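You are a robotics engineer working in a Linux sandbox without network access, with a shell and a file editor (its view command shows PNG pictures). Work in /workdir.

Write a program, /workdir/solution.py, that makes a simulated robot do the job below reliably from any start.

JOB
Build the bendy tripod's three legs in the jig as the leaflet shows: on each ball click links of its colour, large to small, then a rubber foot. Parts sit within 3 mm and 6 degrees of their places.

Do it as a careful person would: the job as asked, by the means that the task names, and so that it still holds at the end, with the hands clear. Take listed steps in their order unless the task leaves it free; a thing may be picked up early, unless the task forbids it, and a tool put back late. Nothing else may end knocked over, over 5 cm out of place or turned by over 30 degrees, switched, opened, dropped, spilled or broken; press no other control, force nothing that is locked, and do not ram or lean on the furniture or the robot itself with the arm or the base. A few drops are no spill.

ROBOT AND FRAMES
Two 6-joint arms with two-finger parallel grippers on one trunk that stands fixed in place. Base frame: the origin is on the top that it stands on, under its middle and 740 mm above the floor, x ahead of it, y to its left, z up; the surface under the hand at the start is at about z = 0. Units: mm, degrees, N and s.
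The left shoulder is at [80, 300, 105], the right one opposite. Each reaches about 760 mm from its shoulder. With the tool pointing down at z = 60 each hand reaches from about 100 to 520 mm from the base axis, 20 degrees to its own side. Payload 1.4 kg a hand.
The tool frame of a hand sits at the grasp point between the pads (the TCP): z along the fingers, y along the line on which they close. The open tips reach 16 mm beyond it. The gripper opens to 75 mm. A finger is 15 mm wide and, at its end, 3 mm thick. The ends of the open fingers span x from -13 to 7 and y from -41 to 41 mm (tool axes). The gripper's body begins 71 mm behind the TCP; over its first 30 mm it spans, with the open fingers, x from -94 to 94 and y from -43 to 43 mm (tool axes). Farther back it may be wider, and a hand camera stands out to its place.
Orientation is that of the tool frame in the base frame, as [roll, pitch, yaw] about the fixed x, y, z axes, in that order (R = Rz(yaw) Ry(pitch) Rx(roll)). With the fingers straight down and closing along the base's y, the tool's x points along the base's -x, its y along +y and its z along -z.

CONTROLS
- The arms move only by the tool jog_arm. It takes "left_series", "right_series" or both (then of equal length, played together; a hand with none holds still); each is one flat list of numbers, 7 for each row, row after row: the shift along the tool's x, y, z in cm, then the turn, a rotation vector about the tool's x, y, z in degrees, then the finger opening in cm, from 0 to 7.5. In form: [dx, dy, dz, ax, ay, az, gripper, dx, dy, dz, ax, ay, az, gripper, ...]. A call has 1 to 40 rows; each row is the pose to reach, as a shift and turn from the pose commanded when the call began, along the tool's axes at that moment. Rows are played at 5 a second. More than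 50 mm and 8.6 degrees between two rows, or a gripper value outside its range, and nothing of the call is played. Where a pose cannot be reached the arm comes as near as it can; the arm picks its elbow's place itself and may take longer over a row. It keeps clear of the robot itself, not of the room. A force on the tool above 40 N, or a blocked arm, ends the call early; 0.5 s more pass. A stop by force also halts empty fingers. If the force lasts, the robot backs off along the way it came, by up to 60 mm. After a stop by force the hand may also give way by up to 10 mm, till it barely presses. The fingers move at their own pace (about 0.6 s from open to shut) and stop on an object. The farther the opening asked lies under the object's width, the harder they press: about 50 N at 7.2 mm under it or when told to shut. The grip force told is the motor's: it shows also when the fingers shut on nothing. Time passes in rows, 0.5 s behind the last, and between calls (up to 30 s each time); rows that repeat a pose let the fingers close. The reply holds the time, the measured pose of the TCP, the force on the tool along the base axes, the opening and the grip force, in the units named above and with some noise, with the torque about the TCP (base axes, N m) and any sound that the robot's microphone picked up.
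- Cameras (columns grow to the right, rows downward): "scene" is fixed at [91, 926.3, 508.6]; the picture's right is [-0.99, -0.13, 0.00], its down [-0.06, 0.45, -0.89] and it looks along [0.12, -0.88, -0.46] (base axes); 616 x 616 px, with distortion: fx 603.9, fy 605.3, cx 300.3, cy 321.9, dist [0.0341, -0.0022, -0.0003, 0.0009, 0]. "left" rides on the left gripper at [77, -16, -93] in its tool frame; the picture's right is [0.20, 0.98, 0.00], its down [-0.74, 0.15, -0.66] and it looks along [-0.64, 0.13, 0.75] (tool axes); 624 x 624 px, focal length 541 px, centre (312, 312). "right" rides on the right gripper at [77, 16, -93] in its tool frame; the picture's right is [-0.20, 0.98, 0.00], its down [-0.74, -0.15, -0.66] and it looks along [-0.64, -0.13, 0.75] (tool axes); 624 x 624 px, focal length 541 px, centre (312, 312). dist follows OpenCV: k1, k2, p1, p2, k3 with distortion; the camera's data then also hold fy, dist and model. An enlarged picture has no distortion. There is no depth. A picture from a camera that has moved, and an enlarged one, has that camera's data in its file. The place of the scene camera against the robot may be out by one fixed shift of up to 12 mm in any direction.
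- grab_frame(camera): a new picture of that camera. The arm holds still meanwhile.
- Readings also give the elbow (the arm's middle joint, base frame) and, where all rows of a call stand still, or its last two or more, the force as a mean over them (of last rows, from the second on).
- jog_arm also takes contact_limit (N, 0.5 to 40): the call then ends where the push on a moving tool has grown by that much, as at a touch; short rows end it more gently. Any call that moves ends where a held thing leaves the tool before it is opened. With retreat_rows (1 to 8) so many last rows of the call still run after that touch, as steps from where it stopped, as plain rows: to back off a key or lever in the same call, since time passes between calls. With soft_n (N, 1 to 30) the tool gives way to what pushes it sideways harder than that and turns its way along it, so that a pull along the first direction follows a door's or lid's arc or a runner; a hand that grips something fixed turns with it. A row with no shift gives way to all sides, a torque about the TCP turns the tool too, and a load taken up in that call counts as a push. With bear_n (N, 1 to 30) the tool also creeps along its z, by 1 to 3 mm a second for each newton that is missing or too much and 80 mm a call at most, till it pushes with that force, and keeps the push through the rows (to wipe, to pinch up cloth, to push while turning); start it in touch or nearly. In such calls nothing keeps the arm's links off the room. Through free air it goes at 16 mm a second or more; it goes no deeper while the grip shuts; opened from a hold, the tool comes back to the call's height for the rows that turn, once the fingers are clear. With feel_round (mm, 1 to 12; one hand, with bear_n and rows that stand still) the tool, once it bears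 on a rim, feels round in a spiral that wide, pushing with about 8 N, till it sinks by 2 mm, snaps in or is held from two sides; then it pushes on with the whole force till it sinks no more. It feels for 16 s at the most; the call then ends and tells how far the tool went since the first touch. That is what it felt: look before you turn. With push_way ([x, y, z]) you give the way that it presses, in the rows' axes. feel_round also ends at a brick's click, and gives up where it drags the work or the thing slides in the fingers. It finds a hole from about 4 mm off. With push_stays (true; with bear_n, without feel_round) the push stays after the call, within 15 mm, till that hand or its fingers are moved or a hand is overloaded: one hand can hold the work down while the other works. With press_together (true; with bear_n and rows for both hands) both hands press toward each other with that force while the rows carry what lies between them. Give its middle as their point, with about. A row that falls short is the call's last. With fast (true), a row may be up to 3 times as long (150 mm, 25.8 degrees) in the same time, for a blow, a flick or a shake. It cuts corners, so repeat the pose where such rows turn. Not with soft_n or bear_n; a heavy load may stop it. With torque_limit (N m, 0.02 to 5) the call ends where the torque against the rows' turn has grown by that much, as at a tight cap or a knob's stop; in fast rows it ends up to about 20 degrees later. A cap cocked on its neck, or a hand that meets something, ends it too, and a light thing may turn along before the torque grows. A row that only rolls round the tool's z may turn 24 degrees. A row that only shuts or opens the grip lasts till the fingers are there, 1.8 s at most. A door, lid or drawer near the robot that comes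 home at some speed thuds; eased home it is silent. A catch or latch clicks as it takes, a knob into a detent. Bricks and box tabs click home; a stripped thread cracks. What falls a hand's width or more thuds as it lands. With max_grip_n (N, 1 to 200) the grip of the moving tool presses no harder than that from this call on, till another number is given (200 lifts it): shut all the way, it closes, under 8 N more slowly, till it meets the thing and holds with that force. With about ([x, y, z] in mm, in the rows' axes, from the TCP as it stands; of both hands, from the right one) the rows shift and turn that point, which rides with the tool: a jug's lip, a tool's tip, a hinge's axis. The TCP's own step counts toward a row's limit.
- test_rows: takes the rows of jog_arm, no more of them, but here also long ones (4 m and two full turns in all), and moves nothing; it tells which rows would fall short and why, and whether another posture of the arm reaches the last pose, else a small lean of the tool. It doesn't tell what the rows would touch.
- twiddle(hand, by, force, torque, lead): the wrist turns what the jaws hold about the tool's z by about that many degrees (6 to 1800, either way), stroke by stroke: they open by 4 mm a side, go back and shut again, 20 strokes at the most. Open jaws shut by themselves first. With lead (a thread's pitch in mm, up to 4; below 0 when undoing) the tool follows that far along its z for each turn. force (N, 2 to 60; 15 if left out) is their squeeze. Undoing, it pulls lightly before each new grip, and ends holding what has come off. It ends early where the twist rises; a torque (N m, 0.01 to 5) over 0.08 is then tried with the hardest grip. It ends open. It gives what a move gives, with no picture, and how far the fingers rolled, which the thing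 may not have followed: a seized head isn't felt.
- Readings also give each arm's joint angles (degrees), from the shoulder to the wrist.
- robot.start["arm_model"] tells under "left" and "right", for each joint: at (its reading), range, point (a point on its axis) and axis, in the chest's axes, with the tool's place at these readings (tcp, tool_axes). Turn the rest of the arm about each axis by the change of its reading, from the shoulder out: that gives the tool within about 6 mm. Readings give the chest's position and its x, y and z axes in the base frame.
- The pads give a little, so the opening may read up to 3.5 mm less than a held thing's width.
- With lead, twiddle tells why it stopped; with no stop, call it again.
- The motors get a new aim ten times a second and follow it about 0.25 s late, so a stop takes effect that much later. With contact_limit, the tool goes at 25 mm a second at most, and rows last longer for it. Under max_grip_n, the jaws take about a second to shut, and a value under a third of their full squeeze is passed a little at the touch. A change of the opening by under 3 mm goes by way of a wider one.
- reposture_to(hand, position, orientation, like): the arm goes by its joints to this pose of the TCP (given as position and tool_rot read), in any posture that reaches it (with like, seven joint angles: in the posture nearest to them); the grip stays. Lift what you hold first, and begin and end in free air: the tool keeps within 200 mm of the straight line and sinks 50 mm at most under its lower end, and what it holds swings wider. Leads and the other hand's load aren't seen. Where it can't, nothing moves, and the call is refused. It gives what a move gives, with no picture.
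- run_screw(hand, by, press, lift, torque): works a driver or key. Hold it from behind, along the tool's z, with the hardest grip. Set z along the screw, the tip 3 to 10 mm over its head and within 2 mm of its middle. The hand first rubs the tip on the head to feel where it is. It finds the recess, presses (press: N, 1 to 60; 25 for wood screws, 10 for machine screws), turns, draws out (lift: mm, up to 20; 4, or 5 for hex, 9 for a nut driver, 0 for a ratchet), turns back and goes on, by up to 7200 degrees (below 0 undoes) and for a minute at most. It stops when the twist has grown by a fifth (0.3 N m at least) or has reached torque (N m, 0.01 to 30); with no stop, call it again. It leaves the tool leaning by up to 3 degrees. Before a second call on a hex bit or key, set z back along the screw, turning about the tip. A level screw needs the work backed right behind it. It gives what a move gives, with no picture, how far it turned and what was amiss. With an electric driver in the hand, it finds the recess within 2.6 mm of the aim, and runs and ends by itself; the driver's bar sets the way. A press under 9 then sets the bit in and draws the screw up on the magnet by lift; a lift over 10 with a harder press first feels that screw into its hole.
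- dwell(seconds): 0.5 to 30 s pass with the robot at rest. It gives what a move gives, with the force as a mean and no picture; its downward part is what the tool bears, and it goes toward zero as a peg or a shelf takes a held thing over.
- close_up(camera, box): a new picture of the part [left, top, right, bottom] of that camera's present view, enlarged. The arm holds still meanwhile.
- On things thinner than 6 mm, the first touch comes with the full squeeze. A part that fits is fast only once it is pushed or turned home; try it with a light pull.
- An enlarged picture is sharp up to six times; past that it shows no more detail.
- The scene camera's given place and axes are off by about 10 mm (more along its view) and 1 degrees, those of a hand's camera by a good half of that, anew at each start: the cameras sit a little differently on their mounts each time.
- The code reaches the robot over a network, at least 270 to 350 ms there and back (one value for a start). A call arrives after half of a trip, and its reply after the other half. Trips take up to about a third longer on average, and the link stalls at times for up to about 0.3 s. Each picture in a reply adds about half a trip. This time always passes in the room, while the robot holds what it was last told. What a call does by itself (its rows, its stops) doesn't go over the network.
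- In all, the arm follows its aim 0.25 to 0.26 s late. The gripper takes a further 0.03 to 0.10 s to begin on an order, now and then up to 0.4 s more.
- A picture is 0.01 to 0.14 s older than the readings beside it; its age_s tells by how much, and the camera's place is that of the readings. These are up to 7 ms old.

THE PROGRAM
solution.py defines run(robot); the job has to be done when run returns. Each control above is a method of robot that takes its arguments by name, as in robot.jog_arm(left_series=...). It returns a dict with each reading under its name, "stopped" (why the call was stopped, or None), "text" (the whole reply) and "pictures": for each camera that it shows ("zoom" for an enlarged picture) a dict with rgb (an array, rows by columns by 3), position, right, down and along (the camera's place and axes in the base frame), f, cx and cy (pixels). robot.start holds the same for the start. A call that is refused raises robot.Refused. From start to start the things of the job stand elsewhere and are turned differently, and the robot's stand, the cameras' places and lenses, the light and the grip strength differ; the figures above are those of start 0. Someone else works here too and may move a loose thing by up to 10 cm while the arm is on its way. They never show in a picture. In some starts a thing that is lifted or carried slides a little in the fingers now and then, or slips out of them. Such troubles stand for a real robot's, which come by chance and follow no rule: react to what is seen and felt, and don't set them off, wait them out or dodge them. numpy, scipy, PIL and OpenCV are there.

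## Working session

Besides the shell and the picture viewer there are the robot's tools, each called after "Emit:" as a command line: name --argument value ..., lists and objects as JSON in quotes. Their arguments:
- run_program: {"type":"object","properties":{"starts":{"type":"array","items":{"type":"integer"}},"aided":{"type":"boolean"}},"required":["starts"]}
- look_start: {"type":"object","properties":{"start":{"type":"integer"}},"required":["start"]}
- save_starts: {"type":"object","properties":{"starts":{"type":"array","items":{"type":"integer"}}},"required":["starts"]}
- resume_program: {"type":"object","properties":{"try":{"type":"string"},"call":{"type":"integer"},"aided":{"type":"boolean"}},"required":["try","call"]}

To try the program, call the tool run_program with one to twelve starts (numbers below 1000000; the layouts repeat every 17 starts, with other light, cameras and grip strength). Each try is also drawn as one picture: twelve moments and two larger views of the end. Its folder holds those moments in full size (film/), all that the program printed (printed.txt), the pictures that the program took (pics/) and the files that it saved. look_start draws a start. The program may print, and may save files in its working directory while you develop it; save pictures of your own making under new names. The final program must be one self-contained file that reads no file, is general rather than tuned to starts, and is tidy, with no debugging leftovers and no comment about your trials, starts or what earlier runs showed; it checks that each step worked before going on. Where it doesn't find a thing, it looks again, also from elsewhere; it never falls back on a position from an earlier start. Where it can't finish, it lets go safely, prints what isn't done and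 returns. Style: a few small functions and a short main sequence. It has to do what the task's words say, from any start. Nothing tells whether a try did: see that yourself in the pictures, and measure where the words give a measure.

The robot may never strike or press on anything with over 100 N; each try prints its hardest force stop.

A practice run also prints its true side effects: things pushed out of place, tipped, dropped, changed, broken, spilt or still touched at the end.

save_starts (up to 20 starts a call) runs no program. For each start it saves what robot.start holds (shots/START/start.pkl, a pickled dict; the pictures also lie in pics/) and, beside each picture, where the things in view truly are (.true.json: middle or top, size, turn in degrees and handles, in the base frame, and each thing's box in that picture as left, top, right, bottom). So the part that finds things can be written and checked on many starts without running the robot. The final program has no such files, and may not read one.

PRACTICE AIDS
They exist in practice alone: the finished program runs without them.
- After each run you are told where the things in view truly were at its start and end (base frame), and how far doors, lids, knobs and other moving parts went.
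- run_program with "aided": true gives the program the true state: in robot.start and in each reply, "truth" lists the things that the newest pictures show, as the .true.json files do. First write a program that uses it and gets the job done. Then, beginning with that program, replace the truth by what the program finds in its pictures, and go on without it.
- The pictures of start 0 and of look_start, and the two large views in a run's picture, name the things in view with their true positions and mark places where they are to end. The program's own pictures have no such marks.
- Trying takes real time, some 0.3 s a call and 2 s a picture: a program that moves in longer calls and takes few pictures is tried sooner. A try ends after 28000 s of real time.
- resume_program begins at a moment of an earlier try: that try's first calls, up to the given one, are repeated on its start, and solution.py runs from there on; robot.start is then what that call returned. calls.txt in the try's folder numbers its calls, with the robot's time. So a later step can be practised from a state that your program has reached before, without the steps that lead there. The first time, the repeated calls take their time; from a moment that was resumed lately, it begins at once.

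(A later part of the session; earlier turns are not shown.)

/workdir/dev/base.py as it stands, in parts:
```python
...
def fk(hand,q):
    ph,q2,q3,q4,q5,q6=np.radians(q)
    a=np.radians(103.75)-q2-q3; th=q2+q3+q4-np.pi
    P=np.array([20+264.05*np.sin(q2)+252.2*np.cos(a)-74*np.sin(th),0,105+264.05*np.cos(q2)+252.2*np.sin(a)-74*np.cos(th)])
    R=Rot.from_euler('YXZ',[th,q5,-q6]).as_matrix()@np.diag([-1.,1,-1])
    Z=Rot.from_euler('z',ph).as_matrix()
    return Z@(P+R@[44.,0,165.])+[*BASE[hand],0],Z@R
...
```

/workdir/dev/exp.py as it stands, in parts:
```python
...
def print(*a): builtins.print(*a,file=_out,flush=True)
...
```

```bash
cd /workdir; cat runs/010*/dbg.txt
```

```text
1 turn 26.2 [310.97 -21.99 101.31] [ -3.8  19.6 126. ]  F [-1.1, 1.1, -1.8] [-0.02, 0.0, -0.01] w 32.0 54.2 []
2 nudge 27.2 [310.47 -22.49 101.41] [ -3.8  19.6 126. ]  F [-0.6, 1.2, -0.5] [-0.04, -0.01, 0.02] w 32.0 53.8 []
   truth [('large orange link', [311.0, -24.0, 112.0], 7, [82.0, 142.0])]
4 nudge 29.0 [309.15 -22.46  99.11] [ -3.8  19.5 125.8]  F [0.1, -0.6, -0.1] [-0.02, -0.02, -0.02] w 32.0 54.4 []
5 nudge 30.1 [308.32 -22.2   94.71] [ -3.8  19.4 125.8]  F [0.6, -0.4, 0.7] [-0.03, 0.02, -0.02] w 32.0 53.8 []
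6 nudge 31.1 [308.3  -21.66  91.51] [ -3.8  19.3 125.8]  F [0.6, -0.9, -0.1] [-0.01, 0.02, -0.02] w 32.0 53.7 []
7 nudge 32.2 [308.27 -21.41  88.32] [ -3.8  19.4 125.8]  F [1.9, -2.8, 1.6] [0.03, 0.05, 0.0] w 32.0 54.1 []
   truth [('large orange link', [309.0, -23.0, 99.0], 7, [69.0, 129.0])]
9 nudge 34.0 [308.44 -22.1   86.43] [ -3.9  19.5 125.8]  F [-0.8, 1.8, -0.1] [-0.03, 0.06, 0.01] w 32.0 54.0 []
10 nudge 35.1 [308.14 -22.5   86.43] [ -3.9  19.5 125.7]  F [0.0, 1.0, 0.7] [-0.02, 0.05, 0.0] w 32.0 54.1 []
11 nudge 36.1 [307.82 -22.98  84.84] [ -3.9  19.6 125.7]  F [1.2, -0.4, 4.2] [0.01, 0.04, -0.04] w 32.0 54.1 []
12 nudge 37.3 [307.9  -23.18  84.08] [ -4.3  19.7 125.8]  F [-1.5, 2.2, 2.2] [-0.04, 0.01, -0.05] w 32.0 53.5 []
   truth [('large orange link', [310.0, -24.0, 95.0], 7, [66.0, 125.0])]
14 nudge 39.3 [308.59 -23.17  84.09] [ -4.3  19.9 126.1]  F [0.4, -1.6, 5.9] [0.03, 0.07, -0.01] w 32.0 54.3 []
15 nudge 40.3 [308.38 -23.57  83.79] [ -4.3  19.9 126. ]  F [0.2, -0.2, 7.5] [0.01, 0.05, 0.01] w 32.0 53.8 []
16 nudge 41.4 [308.77 -23.04  83.61] [ -4.3  20.7 126.1]  F [0.3, 0.4, 7.6] [0.02, 0.07, 0.01] w 32.0 54.3 []
17 nudge 42.5 [308.47 -23.45  83.61] [ -4.3  20.7 126.1]  F [-0.5, 1.0, 10.4] [0.0, 0.07, -0.03] w 32.0 54.2 []
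   truth [('large orange link', [310.0, -24.0, 95.0], 7, [66.0, 125.0])]
19 nudge 44.3 [308.76 -23.24  83.62] [ -4.3  20.9 126.1]  F [-0.6, 1.8, 9.8] [0.03, 0.03, 0.01] w 32.0 53.8 []
20 nudge 45.5 [308.35 -23.53  83.33] [ -4.3  21.2 126.1]  F [-1.0, 2.7, 10.9] [-0.01, 0.07, -0.02] w 32.0 53.5 []
21 nudge 46.6 [308.75 -23.12  83.14] [ -4.3  21.5 126.1]  F [-1.6, 0.9, 13.1] [0.03, 0.06, 0.01] w 32.0 54.6 []
22 nudge 47.8 [308.34 -23.51  83.05] [ -4.3  21.6 126.1]  F [0.1, 1.9, 14.2] [0.05, 0.08, -0.01] w 32.0 53.6 []
   truth [('large orange link', [310.0, -24.0, 95.0], 6, [66.0, 124.0])]
24 nudge 49.7 [308.24 -23.5   82.85] [ -4.3  21.8 126.1]  F [-2.0, 2.1, 15.5] [-0.02, 0.05, 0.0] w 32.0 54.2 []
25 nudge 50.8 [307.92 -23.8   82.68] [ -4.5  22.  126. ]  F [-1.4, 2.4, 15.7] [0.02, 0.1, -0.01] w 32.0 54.2 []
26 nudge 51.9 [307.81 -24.08  82.3 ] [ -4.5  22.5 126. ]  F [-2.2, 3.3, 17.8] [0.06, 0.11, -0.02] w 32.0 53.9 []
27 nudge 53.0 [308.1  -23.67  82.42] [ -4.5  23.  126. ]  F [-2.9, 3.2, 18.2] [0.05, 0.07, 0.05] w 32.0 53.4 []
   truth [('large orange link', [310.0, -24.0, 95.0], 5, [66.0, 124.0])]
29 nudge 54.7 [308.3  -23.66  82.11] [ -4.5  23.  126. ]  F [-3.7, 4.2, 18.8] [0.04, 0.1, 0.0] w 32.0 54.0 []
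30 nudge 55.8 [307.68 -23.84  82.04] [ -4.5  23.6 126. ]  F [-3.9, 5.6, 19.5] [0.02, 0.27, -0.08] w 32.0 54.6 ['heard: snap']
   truth [('large orange link', [310.0, -24.0, 95.0], 5, [66.0, 124.0])]
   truth [('large orange link', [310.0, -21.0, 95.0], 0, [68.0, 123.0])]
   truth [('large orange link', [308.0, -22.0, 97.0], 2, [69.0, 125.0])]
36 turn 62.3 [310.26 -22.31  76.29] [ -1.   29.5 127.3]  F [1.4, -2.2, 1.8] [0.2, 0.13, -0.11] w 31.5 50.9 ['stops so far: 1, the hardest at 40 N']
   truth [('large orange link', [309.0, -19.0, 96.0], 1, [69.0, 124.0])]
38 turn 64.3 [312.08 -21.08  75.28] [  2.2  34.7 129. ]  F [-1.7, -0.1, -1.0] [0.49, -0.36, -0.06] w 31.3 50.2 ['stops so far: 1, the hardest at 40 N']
   truth [('large orange link', [310.0, -19.0, 96.0], 1, [68.0, 123.0])]
40 turn 66.4 [313.55 -21.96  76.45] [  9.9  31.3 133.1]  F [-1.3, 2.6, 0.8] [0.02, -0.15, -0.01] w 31.3 50.2 ['heard: pop', 'stops so far: 1, the hardest at 40 N']
   truth [('large orange link', [313.0, -19.0, 97.0], 6, [68.0, 127.0])]
42 turn 68.5 [316.02 -22.98  77.35] [ 15.1  26.8 135.6]  F [-2.4, 3.3, 1.0] [0.03, -0.23, 0.0] w 31.2 49.5 ['stops so far: 1, the hardest at 40 N']
   truth [('large orange link', [318.0, -19.0, 98.0], 12, [67.0, 130.0])]
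   truth [('large orange link', [310.0, -20.0, 97.0], 0, [69.0, 124.0])]
47 nudge 74.1 [316.5  -22.97  75.61] [ 15.6  26.5 136.2]  F [-4.4, 1.5, -3.7] [-0.08, -0.55, 0.06] w 33.1 54.4 ['stops so far: 1, the hardest at 40 N']
   truth [('large orange link', [314.0, -18.0, 97.0], 4, [68.0, 126.0])]
49 nudge 75.9 [315.87 -22.12  81.27] [ 15.6  25.9 136. ]  F [2.3, -1.7, -1.4] [-0.01, -0.12, -0.04] w 33.1 54.4 ['heard: pop', 'stops so far: 1, the hardest at 40 N']
   truth [('large orange link', [314.0, -17.0, 102.0], 4, [73.0, 131.0])]
51 nudge 77.7 [316.65 -21.49  88.22] [ 15.7  25.4 136.1]  F [0.5, -0.4, -2.3] [-0.05, -0.14, -0.01] w 33.1 54.0 ['stops so far: 1, the hardest at 40 N']
   truth [('large orange link', [314.0, -17.0, 110.0], 5, [81.0, 138.0])]
53 nudge 79.4 [316.32 -21.56  95.31] [ 15.6  25.2 136.1]  F [0.5, 0.9, -2.7] [-0.04, -0.13, -0.02] w 33.1 54.1 ['stops so far: 1, the hardest at 40 N']
   truth [('large orange link', [314.0, -17.0, 116.0], 5, [87.0, 145.0])]
55 nudge 81.3 [317.   -21.04 101.89] [ 15.6  25.  136.1]  F [-0.2, 0.7, -2.5] [-0.01, -0.15, 0.0] w 33.2 53.6 ['stops so far: 1, the hardest at 40 N']
   truth [('large orange link', [315.0, -17.0, 123.0], 5, [94.0, 152.0])]
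```

```bash
cd /workdir
cat > dev/t.py <<'E'
import sys; sys.path.insert(0,'dev')
from base import *
cam=np.array([77.6,-16,-93.5]); CR=np.array([[.2,.98,0],[-.74,.15,-.66],[-.64,.13,.75]]).T
def fmask(w):
    m=np.zeros((624,624),np.uint8)
    for sg in (1,-1):
        P=np.array([[x,sg*(w/2+y),z] for z,b,t in ((16,-7,3),(-60,-60,24),(-71,-90,24)) for x in (6,b) for y in (0,t)]); d=(P-cam)@CR
        cv2.fillConvexPoly(m,cv2.convexHull((312+541*d[:,:2]/d[:,2:]).astype(np.int32)),1)
    m[540:]=1; m[:25]=1; m[:,:25]=1; m[:,-25:]=1
    return cv2.dilate(m,np.ones((41,41)))
gx,gy=np.meshgrid(np.arange(0,680,20),np.arange(-60,760,20)); G=np.stack([gx,gy,0*gx+20],-1).reshape(-1,3)
r=np.hypot(G[:,0]-60,G[:,1]-300); need=(r>70)&(r<580)&(G[:,0]>40)
def cover(q,M):
    p,R=fk('left',q); d=(G-p-R@cam)@R@CR; uv=(312+541*d[:,:2]/d[:,2:]).astype(int); ok=(uv>=0).all(1)&(uv<624).all(1)&(d[:,2]>0)&(d[:,2]<750)
    ok[ok]=M[uv[ok,1],uv[ok,0]]==0; return ok
M0,M1=fmask(0),fmask(75); rng=np.random.default_rng(0); C=[]
while len(C)<1500:
    q=rng.uniform([0,-55,60,50,-70,-110],[0,10,140,82,70,110]); p,R=fk('left',q); v=R@CR[:,2]
    low=min((p+R@x)[2] for x in [(0,40,16),(0,-40,16),(-94,45,-62),(-94,-45,-62),(100,-18,-100)])
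    if low<315 or v[2]>-.72: continue
    c=p+R@cam; hit=c-v*c[2]/v[2]; az=np.degrees(np.arctan2(hit[1]-300,hit[0]-60)); C.append((q,az,np.hypot(hit[0]-60,hit[1]-300),c[2],low))
S=[[sum(cover(q+[a-az,0,0,0,0,0],M).astype(int) for a in A) for q,az,*_ in C] for M,A in ((M0,(-60,-20,20,60)),(M1,(-75,-40,0,40,75)))]
A,B=np.array(S[0])[:,need],np.array(S[1])[:,need]
sc=np.array([((a+B)>=1).mean(1)*2+((a+B)>=2).mean(1) for a in A])
for k in np.argsort(-sc.ravel())[:5]:
    i,j=divmod(k,len(C)); print(sc[i,j].round(2),C[i][0].round(),np.round(C[i][1:]),C[j][0].round(),np.round(C[j][1:]))
i,j=divmod(sc.argmax(),len(C)); t=(S[0][i]+S[1][j]).reshape(gx.shape)
for row in t[::-2]: print(''.join(str(x) if x else '.' for x in row))
E
python3 dev/t.py
```

```text
2.7 [   0.  -37.   93.   79.  -16. -108.] [ 10. 362. 461. 321.] [   0.  -36.   95.   81.  -43. -105.] [-29. 364. 487. 325.]
2.7 [   0.  -37.   93.   79.  -16. -108.] [ 10. 362. 461. 321.] [   0.  -43.   99.   77.  -40. -108.] [-24. 379. 484. 323.]
2.69 [   0.  -37.   93.   79.  -16. -108.] [ 10. 362. 461. 321.] [   0.  -41.   97.   79.  -43. -107.] [-28. 386. 494. 330.]
2.68 [   0.  -37.   93.   79.  -16. -108.] [ 10. 362. 461. 321.] [   0.  -30.   95.   81.  -48. -101.] [-35. 368. 483. 317.]
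2.68 [   0.  -37.   93.   79.  -16. -108.] [ 10. 362. 461. 321.] [   0.  -37.   93.   79.  -16. -108.] [ 10. 362. 461. 321.]
.111111111222222222222222332222221
1111111122212222222223222332222222
1111111122222223333333333322222222
1111111122222222233333433222222221
1111111122222222233333443222222211
.111111121111123333443232222222211
..111...11222233344333322222222111
.....11122222332333333332222222112
....111111111122223333223322221222
.......222222222222333223333212222
.......111111222233322333333332223
........11211122233333333333333332
........11112111233333333223332222
......1122112222223333333232222222
.....11121112221222333333222222222
...1111122112333323332233222222222
..11111222223333332222333222222111
.111123222223333344333333222111111
1111223312223333333333333112222223
1122223323333333332224333222222333
2222223332222222333333333333333333
```

```bash
cd /workdir && ls -la . dev runs && cat dev/base.py
```

```text
.:
total 56
drwxr-xr-x  7 agent agent  4096 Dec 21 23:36 .
drwxr-xr-x 22 root  root   4096 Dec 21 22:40 ..
drwxr-xr-x  2 agent agent  4096 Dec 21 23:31 dev
-rw-r--r--  1 agent agent   759 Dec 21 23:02 kin0.py
-rw-r--r--  1 agent agent   677 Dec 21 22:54 lay.py
drwxr-xr-x  2 agent agent  4096 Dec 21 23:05 pics
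drwxr-xr-x 12 agent agent  4096 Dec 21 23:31 runs
drwxr-xr-x 19 agent agent  4096 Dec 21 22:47 shots
-rw-r--r--  1 agent agent 13777 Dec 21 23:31 solution.py
drwxr-xr-x  3 agent agent  4096 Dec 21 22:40 start0

dev:
total 96
drwxr-xr-x 2 agent agent 4096 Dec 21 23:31 .
drwxr-xr-x 7 agent agent 4096 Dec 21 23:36 ..
-rw-r--r-- 1 agent agent 4163 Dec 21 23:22 ba.py
-rw-r--r-- 1 agent agent 4185 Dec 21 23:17 base.py
-rw-r--r-- 1 agent agent 2890 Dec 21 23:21 cal.py
-rw-r--r-- 1 agent agent  887 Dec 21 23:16 col.py
-rw-r--r-- 1 agent agent  757 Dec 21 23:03 e1.py
-rw-r--r-- 1 agent agent  623 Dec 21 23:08 e2.py
-rw-r--r-- 1 agent agent  281 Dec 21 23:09 e3.py
-rw-r--r-- 1 agent agent 1286 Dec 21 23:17 e4.py
-rw-r--r-- 1 agent agent  621 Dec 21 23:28 e5.py
-rw-r--r-- 1 agent agent  791 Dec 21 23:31 e6.py
-rw-r--r-- 1 agent agent 4985 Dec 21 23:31 exp.py
-rw-r--r-- 1 agent agent 1408 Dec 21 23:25 fing.py
-rw-r--r-- 1 agent agent 1742 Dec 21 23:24 jm.py
-rw-r--r-- 1 agent agent 1955 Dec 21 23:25 jm2.py
-rw-r--r-- 1 agent agent   75 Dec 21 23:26 mk.sh
-rw-r--r-- 1 agent agent  682 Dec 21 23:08 mont.py
-rw-r--r-- 1 agent agent 2297 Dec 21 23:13 prof.py
-rw-r--r-- 1 agent agent 1911 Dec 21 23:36 t.py
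-rw-r--r-- 1 agent agent 3816 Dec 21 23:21 vis.py

runs:
total 48
drwxr-xr-x 12 agent agent 4096 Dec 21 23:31 .
drwxr-xr-x  7 agent agent 4096 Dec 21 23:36 ..
drwxr-xr-x  3 agent agent 4096 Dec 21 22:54 002_start9
drwxr-xr-x  4 agent agent 4096 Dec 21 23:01 003_start9
drwxr-xr-x  4 agent agent 4096 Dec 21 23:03 004_start9
drwxr-xr-x  4 agent agent 4096 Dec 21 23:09 005_start5
drwxr-xr-x  4 agent agent 4096 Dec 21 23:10 006_start15
drwxr-xr-x  4 agent agent 4096 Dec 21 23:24 007_start1
drwxr-xr-x  4 agent agent 4096 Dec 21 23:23 007_start12
drwxr-xr-x  4 agent agent 4096 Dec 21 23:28 008_start1
drwxr-xr-x  4 agent agent 4096 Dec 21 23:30 009_start1
drwxr-xr-x  4 agent agent 4096 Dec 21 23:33 010_start1
import numpy as np, pickle, os, cv2, time
from scipy.spatial.transform import Rotation as Rot
np.set_printoptions(precision=2, suppress=True, linewidth=200)
BASE={'left':np.array([60.,300.]),'right':np.array([60.,-300.])}
def tool_R(az,tilt):
    "tool down, leaning outward by tilt toward azimuth az"
    return Rot.from_euler('z',az,degrees=True).as_matrix()@Rot.from_euler('y',-tilt,degrees=True).as_matrix()@np.diag([-1.,1,-1])
def ik(hand,p,R):
    W=np.asarray(p,float)-R@[44.,0,165.]
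    v=W[:2]-BASE[hand]; ph=np.arctan2(v[1],v[0])
    e=np.array([np.cos(ph),np.sin(ph),0]); n=np.array([-e[1],e[0],0]); z=R[:,2]
    d=z-(z@n)*n; d/=np.linalg.norm(d)
    th=np.degrees(np.arctan2(-d@e,-d[2]))
    P=W-74*d; r=(P[:2]-BASE[hand])@e[:2]-20; h=P[2]-105
    L1,L2=264.05,252.2; D=np.hypot(r,h)
    if D>L1+L2-1: return None
    q2=np.degrees(np.arctan2(r,h)-np.arccos(np.clip((L1**2+D**2-L2**2)/(2*L1*D),-1,1)))
    a=np.degrees(np.arctan2(h-L1*np.cos(np.radians(q2)),r-L1*np.sin(np.radians(q2))))
    q3=103.75-a-q2; q4=180+th-q2-q3
    x5=np.cross(n,d)  # tool x at q6=0
    q5=np.degrees(np.arcsin(z@n)); q6=np.degrees(np.arctan2(np.cross(x5,R[:,0])@z,x5@R[:,0]))
    return np.array([np.degrees(ph),q2,q3,q4,q5,q6])
class Bot:
    def __init__(s,robot):
        s.robot=robot; s.r=robot.start; s.log=[('start',{},robot.start)]; s.grip={h:s.r[h+'_gripper_width'] for h in BASE}
        s.grip={h:min(75,g) for h,g in s.grip.items()}
    def call(s,name,**k):
        r=getattr(s.robot,name)(**k)
        s.log.append((name,k,r))
        if 'left_position' in r: s.r=r
        return r
    def pose(s,h):
        return np.array(s.r[h+'_position']),Rot.from_euler('xyz',s.r[h+'_tool_rot'],degrees=True).as_matrix()
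    def rows(s,h,p,R,step=40,ang=7,hold=0):
        p0,R0=s.pose(h); dp=R0.T@(np.asarray(p,float)-p0); dr=Rot.from_matrix(R0.T@R).as_rotvec(degrees=True)
        n=int(max(1,np.ceil(np.linalg.norm(dp)/step),np.ceil(np.linalg.norm(dr)/ang)))
        out=[]
        for i in list(range(1,n+1))+[n]*hold: out+=list(dp*i/n/10)+list(dr*i/n)+[s.grip[h]/10]
        return [float(x) for x in out]
    def move(s,h,p,R=None,step=40,hold=0,**k):
        if R is None: R=s.pose(h)[1]
        r=s.call('jog_arm',**{h+'_series':s.rows(h,p,R,step,hold=hold)},**k)
        return r
    def go(s,h,p,R,n=2,**k):
        for i in range(n): s.move(h,p,R,**k); s.show(h,'go',p,R)
    def show(s,h,tag,p=None,R=None):
        pm,Rm=s.pose(h); r=s.r
        e='' if p is None else f' err {pm-p} {Rot.from_matrix(Rm@R.T).as_rotvec(degrees=True)}'
        print(len(s.log)-1,tag,h,'t',r['clock'],pm,r[h+'_tool_rot'],e,'F',r[h+'_wrist_force'],'w',r[h+'_gripper_width'],r[h+'_gripper_force'],r['stopped'],r.get('sound',''))
    def setgrip(s,h,w,**k):
        s.grip[h]=w
        return s.call('jog_arm',**{h+'_series':[0,0,0,0,0,0,w/10]*2},**k)
    def save(s):
        pickle.dump(s.log,open('log.pkl','wb'))
def project(c,P):
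    d=np.asarray(P,float)-c['position']; z=d@c['along']
    x=d@c['right']/z; y=d@c['down']/z
    return np.stack([c['cx']+c['f']*x,c['cy']+c.get('fy',c['f'])*y],-1)
def zoom_at(b,cam,pic,P,half):
    u,v=project(pic,P); n=pic['rgb'].shape[0]
    u=int(np.clip(u,half,n-half)); v=int(np.clip(v,half,n-half))
    return b.call('close_up',camera=cam,box=[u-half,v-half,u+half,v+half])['pictures']['zoom']
def fk(hand,q):
    ph,q2,q3,q4,q5,q6=np.radians(q)
    a=np.radians(103.75)-q2-q3; th=q2+q3+q4-np.pi
    P=np.array([20+264.05*np.sin(q2)+252.2*np.cos(a)-74*np.sin(th),0,105+264.05*np.cos(q2)+252.2*np.sin(a)-74*np.cos(th)])
    R=Rot.from_euler('YXZ',[th,q5,-q6]).as_matrix()@np.diag([-1.,1,-1])
    Z=Rot.from_euler('z',ph).as_matrix()
    return Z@(P+R@[44.,0,165.])+[*BASE[hand],0],Z@R
def jmove(b,h,q1):
    p0,R0=b.pose(h); q0=ik(h,p0,R0); rows=[]; lp,lR=p0,R0
    for t in np.linspace(0,1,201)[1:]:
        p,R=fk(h,q0+(np.array(q1)-q0)*t)
        if t==1 or np.linalg.norm(p-lp)>38 or Rot.from_matrix(lR.T@R).magnitude()>np.radians(7):
            rows+=list(R0.T@(p-p0)/10)+list(Rot.from_matrix(R0.T@R).as_rotvec(degrees=True))+[b.grip[h]/10]; lp,lR=p,R
    r=b.call('jog_arm',**{h+'_series':[float(x) for x in rows]}); b.show(h,'jm',p,R); return r
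```

```bash
cd /workdir && cat dev/vis.py dev/exp.py dev/e6.py dev/mk.sh dev/mont.py lay.py
```

```text
import numpy as np, cv2
from scipy.spatial.transform import Rotation as Rot
# (radius,height) corners of the body, (radius,height) of the ball
SHAPE={'large':([(15.2,0),(16.2,1.5),(16.2,17),(15,20),(5.5,36.5)],(9.6,45.2)),
 'medium':([(13.2,0),(14.2,1.5),(14.2,16.5),(13,19.3),(4.5,33)],(8.05,40.9)),
 'small':([(11.3,0),(12.3,1.5),(12.3,16.8),(11.2,20),(3.8,31.2)],(6.72,37.2)),
 'foot':([(11.3,0),(12.4,1.5),(12.4,14),(11.5,20.5),(8.7,25),(4.5,28.6),(0.1,29.8)],None),
 'stud':([(16,58),(16,60)],(11.2,71)),
 'disc':([(49,48),(49,56),(46.5,58)],None)}
ANG=np.linspace(0,2*np.pi,72,endpoint=False); CIRC=np.c_[np.cos(ANG),np.sin(ANG)]
def unit(v): v=np.asarray(v,float); return v/np.linalg.norm(v,axis=-1,keepdims=True)
def across(a):
    u=unit(np.cross(a,[1,0,0] if abs(a[0])<.8 else [0,1,0])); return np.array([u,np.cross(a,u)])
class View:
    def __init__(s,pic,table=None):
        s.rgb=pic['rgb']; s.p=np.array(pic['position'],float); s.f=pic['f']; s.c=np.array([pic['cx'],pic['cy']])-.5
        s.R=Rot.from_matrix(np.array([pic['right'],pic['down'],pic['along']]).T).as_matrix()
        g=cv2.GaussianBlur(s.rgb.astype(np.float32),(0,0),.8); L=np.log(g+6)
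        F=np.dstack([L[...,0]-L[...,1],L[...,2]-L[...,1],L.mean(2)])
        m=(F[...,0]<.06)&(F[...,0]>-.3)&(g[...,1]>60)
        if table is None:
            a=np.percentile(F[m][:,0],30); m&=abs(F[...,0]-a)<.03; table=np.median(F[m],0)
        s.table=table; s.F=F=F-table; a,b,l=F[...,0],F[...,1],F[...,2]
        up=lambda x,lo,hi:np.clip((x-lo)/(hi-lo),0,1)
        s.m={'orange':up(a,.6,.85),'teal':up(-a,.15,.4),'white':up(a,.04,.1)*up(-a,-.4,-.28)*up(l,-1.1,-.8)*up(b,-.25,-.12),'black':up(-l,.7,1.1)*up(-abs(a-.1),-.45,-.3)}
        s.m={k:v.astype(np.float32) for k,v in s.m.items()}
        s.E=(np.sqrt(g+6)).astype(np.float32)
    def project(s,P):
        d=(P-s.p)@s.R; return s.c+s.f*d[...,:2]/np.maximum(d[...,2:],1)
def hull(v,P,step):
    uv=v.project(P); i=cv2.convexHull(uv.astype(np.float32),returnPoints=False)[:,0]; i=np.r_[i,i[0]]
    e=np.diff(uv[i],axis=0); L=np.r_[0,np.cumsum(np.hypot(*e.T))]
    t=np.linspace(0,L[-1],int(np.clip(L[-1]/step,12,120)),endpoint=False)+1e-3; k=np.searchsorted(L,t)-1
    X=P[i[k]]+((t-L[k])/(L[k+1]-L[k]))[:,None]*(P[i[k+1]]-P[i[k]])
    return X,unit(e[k][:,::-1]*[1,-1]),uv[i[:-1]].astype(np.float32)
def inside(poly,uv,margin):
    n=unit((np.roll(poly,-1,0)-poly)[:,::-1]*[1,-1]); return ((uv@n.T-(poly*n).sum(1)).max(1))<margin
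def outline(v,kind,base,axis,step=4):
    prof,ball=SHAPE[kind]; ring=CIRC@across(axis)
    pieces=[hull(v,np.vstack([base+axis*h+r*ring for r,h in prof]),step)]
    if ball:
        c=base+axis*ball[1]; d=c-v.p; k=ball[0]**2/(d@d)
        pieces.append(hull(v,c-k*d+ball[0]*np.sqrt(1-k)*CIRC@across(unit(d)),step))
        keep=[~inside(pieces[1-i][2],v.project(pieces[i][0]),2) for i in (0,1)]
    else: keep=[np.ones(len(pieces[0][0]),bool)]
    return np.vstack([p[0][k] for p,k in zip(pieces,keep)]),np.vstack([p[1][k] for p,k in zip(pieces,keep)]),[p[2] for p in pieces]
def edges(v,colour,X,n,reach):
    uv=v.project(X); t=np.arange(-reach-3,reach+3.1,.5)
    g=(uv[:,None]+t[:,None]*n[:,None]).astype(np.float32)
    m=cv2.remap(v.m[colour],g,None,cv2.INTER_LINEAR,borderMode=cv2.BORDER_REPLICATE); E=cv2.remap(v.E,g,None,cv2.INTER_CUBIC,borderMode=cv2.BORDER_REPLICATE)
    gr=np.linalg.norm(E[:,2:]-E[:,:-2],axis=2); gr=np.pad(gr,((0,0),(1,1)))
    sc=np.sqrt(gr[:,6:-6])*np.clip(m[:,:-12]+m[:,2:-10]-m[:,12:]-m[:,10:-2],0,2)*(1-.5*(t[6:-6]/(reach+1))**2)
    sc*=(gr[:,6:-6]>=gr[:,5:-7])&(gr[:,6:-6]>=gr[:,7:-5])
    k=sc.argmax(1)+6; i=np.arange(len(X)); a,b,c=gr[i,k-1],gr[i,k],gr[i,k+1]
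    d=t[k]+.25*(a-c)/np.minimum(a-2*b+c,-1e-6)
    at=uv+d[:,None]*n
    ok=(sc.max(1)>.25)&(at>3).all(1)&(at<v.rgb.shape[0]-4).all(1)
    return at,ok
from scipy.optimize import least_squares
import builtins
_out=open('dbg.txt','w')
def print(*a): builtins.print(*a,file=_out,flush=True)
CAL= {'left': [-0.93, 0.27, 0.62, -1.05, 1.94, 0.9, -11.47, -3.4, 1.8, -0.09, 0.69, 0.28], 'right': [0.78, 0.39, 0.34, -0.2, -2.56, -3.79, 1.44, -1.08, 0.6, 0.65, 0.42, 0.49]}
UP=np.array([0,0,1.])
SHAPE.update({'large':([(15.6,0),(16.4,1.5),(16.5,16.3),(15.2,20.5),(5.7,36.6)],(9.7,45.3)),
 'medium':([(13.7,0),(14.4,1.2),(14.5,16),(13.4,19.4),(4.9,33.4)],(8.2,41.2)),
 'small':([(11.4,0),(12.4,1),(12.5,16),(11.5,20),(3.9,31.3)],(6.85,37.2)),
 'foot':([(11.8,0),(12.4,1.8),(12.5,13.4),(11.4,21.8),(8.7,26.5),(4.5,29.2),(0.1,29.8)],None),
 'stud':([(16,57.6),(16.5,59.7)],(11.35,70.8))})
def true_pose(b,h): return fk(h,ik(h,*b.pose(h))+CAL[h][:6])
def read_pose(h,p,R): return fk(h,ik(h,p,R)-CAL[h][:6])
def tgo(b,h,p,R,n=1,**k):
    for i in range(n): b.move(h,*read_pose(h,p,R),**k)
    st(b,h,'tgo',p)
def st(b,h,tag,p=None):
    pt,R=true_pose(b,h); r=b.r
    extra=[l for l in r['text'].split('\n') if not l.startswith(('left','right','chest','clock'))]
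    print(len(b.log)-1,tag,r['clock'],pt,(Rot.from_matrix(R).as_euler('xyz',degrees=True)%360-[180,0,0]).round(1),'' if p is None else pt-p,'F',r[h+'_wrist_force'],r[h+'_torque'],'w',r[h+'_gripper_width'],r[h+'_gripper_force'],extra)
def look(b,h):
    r=b.call('grab_frame',camera=h); v=View(r['pictures'][h]); p,R=b.pose(h); pt,Rt=true_pose(b,h); x=np.array(CAL[h])
    v.p=pt+Rt@(R.T@(v.p-p)+x[6:9]); v.R=Rt@Rot.from_rotvec(x[9:12],degrees=True).as_matrix()@R.T@v.R; v.truth=r.get('truth')
    v.dbg=v.rgb[...,::-1].copy(); v.name=f'v{len(b.log)-1:03d}.png'
    return v
def locate(v,kind,col,base,axis,sig=(10,10,10,.01),reaches=(20,12,7,4,3)):
    base=np.array(base,float); x=np.zeros(6); sg=np.r_[sig[:3],[sig[3]]*3]
    pose=lambda x:(base+x[:3],Rot.from_rotvec(x[3:],degrees=True))
    for reach in reaches:
        p,Q=pose(x); X,n,_=outline(v,kind,p,Q.apply(axis)); at,ok=edges(v,col,X,n,reach)
        if ok.sum()<5: break
        Xl=Q.inv().apply(X[ok]-p)
        def f(x): p,Q=pose(x); return np.r_[((v.project(p+Q.apply(Xl))-at[ok])*n[ok]).sum(1),x/sg]
        s=least_squares(f,x,loss='cauchy',f_scale=reach/5); x=s.x
    p,Q=pose(x)
    for u,o in zip(v.project(X),ok): cv2.circle(v.dbg,tuple(np.round(u).astype(int)),1,(0,255,0) if o else (0,0,255),-1)
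    cv2.imwrite(v.name,v.dbg)
    print('   locate',kind,col,p,Q.apply(axis)*57.3,'ok',ok.mean().round(2))
    return p,Q.apply(axis)
def truth(v,*keys):
    print('   truth',[(t['name'],t['centre'],t['tilt'],t['foot_top_z']) for t in v.truth if any(k in t['name'] for k in keys) and t['centre'][2]>30])
def azim(h,P): v=np.array(P[:2])-BASE[h]; return np.degrees(np.arctan2(v[1],v[0]))
def pick(b,h,kind,col,P,tilt=25,az=None):
    az=azim(h,P) if az is None else az
    R=tool_R(az,tilt); e=np.array([np.cos(np.radians(az)),np.sin(np.radians(az)),0]); P=np.array([*P,0.])
    b.grip[h]=55
    jmove(b,h,ik(h,*read_pose(h,P+UP*150,R)))
    for i in range(2):
        tgo(b,h,P+UP*85,R); v=look(b,h); tr=v.truth+b.call('grab_frame',camera='scene')['truth']
        c=min([np.array([*t['centre'][:2],0]) for t in tr if (kind+' '+col in t['name'] or kind=='foot' and 'foot' in t['name'])]+[P+500],key=lambda c:np.linalg.norm(c-P))
        if np.linalg.norm(c-P)<10 or np.linalg.norm(c-P)>200: break
        P=c
    P,_=locate(v,kind,col,P,UP)
    tgo(b,h,P+UP*20-e*4,R,n=2); v=look(b,h); P,_=locate(v,kind,col,P,UP)
    tgo(b,h,P+UP*19.5-e*4,R)
    b.setgrip(h,0); st(b,h,'shut'); p,Rt=true_pose(b,h); held=Rt.T@(P-p),Rt.T@UP
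    tgo(b,h,p+UP*140,R); v=look(b,h); p,Rt=true_pose(b,h)
    B,A=locate(v,kind,col,p+Rt@held[0],Rt@held[1],(3,3,3,3)); print('   held',held,Rt.T@(B-p),Rt.T@A); truth(v,kind)
    return Rt.T@(B-p),Rt.T@A
def hold_pose(held,P,az,tilt=25):
    R=tool_R(az,tilt); R=Rot.align_vectors([UP],[R@held[1]])[0].as_matrix()@R
    return P-R@held[0],R
def hover(b,h,kind,col,held,under,U,off=(0,0,0)):
    rb,hb=SHAPE[under][1]; az=azim(h,U)
    p,R=hold_pose(held,U+UP*(hb+rb+35),az); jmove(b,h,ik(h,*read_pose(h,p,R)))
    for dz in (10,4):
        tgo(b,h,*hold_pose(held,U+UP*(hb+rb+dz)+off,az),n=2); v=look(b,h); p,Rt=true_pose(b,h)
        U,_=locate(v,under,col if col!='black' else 'orange',U,UP,(4,4,2,.01))
        B,A=locate(v,kind,col,p+Rt@held[0],Rt@held[1],(2,2,2,2),(5,3,3)); held=Rt.T@(B-p),Rt.T@A; truth(v,kind)
    tgo(b,h,*hold_pose(held,U+UP*(hb+rb+2)+off,az),n=2)
    return held,U
def nudge(b,h,d,**k):
    R=true_pose(b,h)[1]; r=b.call('jog_arm',**{h+'_series':[*map(float,R.T@np.array(d)/10),0,0,0,b.grip[h]/10]},**k); st(b,h,'nudge'); return r
def turn(b,h,rv,about,n=2):
    p,R=true_pose(b,h); Q=Rot.from_rotvec(rv,degrees=True); p1=about+Q.apply(p-about)
    rows=[]
    for i in range(1,n+1): rows+=[*map(float,R.T@(p1-p)/10*i/n),*map(float,R.T@np.array(rv)*i/n),b.grip[h]/10]
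    b.call('jog_arm',**{h+'_series':rows}); st(b,h,'turn')
def tr(b,h,key): truth(look(b,h),key)
def run(robot):
    b=Bot(robot); h='left'; b.grip[h]=0
    try:
        turn(b,h,[7,0,0],np.array([311,-20.6,88])); nudge(b,h,[-1.5,0,0]); tr(b,h,'large or')
        for i in range(22):
            r=nudge(b,h,[0,0,-3])
            if r['stopped'] or r[h+'_wrist_force'][2]>32 or 'snap' in r['text']: break
            if i%4==3: tr(b,h,'large or')
        tr(b,h,'large or')
        b.setgrip(h,45); tr(b,h,'large or')
        b.setgrip(h,0); tr(b,h,'large or')
        C=np.array([310.5,-20.5,71])
        for k in range(2): turn(b,h,[-7,0,0],C); tr(b,h,'large or')
        for k in range(2): turn(b,h,[0,7,0],C); tr(b,h,'large or')
        b.setgrip(h,45); tr(b,h,'large or')
        b.setgrip(h,0)
        for i in range(5): nudge(b,h,[0,0,8]); tr(b,h,'large or')
    finally: b.save()
cd /workdir; cat dev/base.py dev/vis.py dev/exp.py dev/$1.py > solution.py
import cv2,glob,numpy as np,sys
d=sys.argv[1]; n=int(sys.argv[2]); sz=int(sys.argv[3]); sel=sys.argv[4:]
f=sorted(x for x in glob.glob(d+'/pics/*.png') if not x.split('/')[-1].startswith('000'))
if len(sel)==1 and ':' in sel[0]: a,b=sel[0].split(':'); f=f[int(a):int(b)]
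elif sel: f=[f[int(i)] for i in sel]
print([x.split('/')[-1] for x in f])
g=[cv2.resize(cv2.imread(x),(sz,sz),interpolation=cv2.INTER_CUBIC if sz>624 else cv2.INTER_AREA) for x in f]
for im,x in zip(g,f): cv2.putText(im,x.split('/')[-1][:-4],(3,14),0,0.5,(0,255,255),1)
while len(g)%n: g.append(np.zeros_like(g[0]))
cv2.imwrite('/workdir/pics/a.png',np.vstack([np.hstack(g[i:i+n]) for i in range(0,len(g),n)]))
import json,pickle,numpy as np,sys
for s in range(17):
    T={}
    for c in ['scene','left','right']:
        for t in json.load(open(f'shots/{s}/pics/000_{c}.true.json'))['things']:
            T[(t['name'],tuple(t['centre']))]=t
    d=pickle.load(open(f'shots/{s}/start.pkl','rb'))
    print('==',s,'cam',d['pictures']['scene']['position'],'f',d['pictures']['scene']['f'],'L',d['left_position'],d['left_tool_rot'],'R',d['right_position'],d['right_tool_rot'])
    ab=lambda n:''.join(w[0] for w in n.split())
    print('  ',' '.join(f"{ab(n)}({c[0]:.0f},{c[1]:.0f})"+(f"y{t['yaw']:.0f}" if 'head' in n or 'leaf' in n or 'jig' in n else '') for (n,c),t in sorted(T.items())))
```

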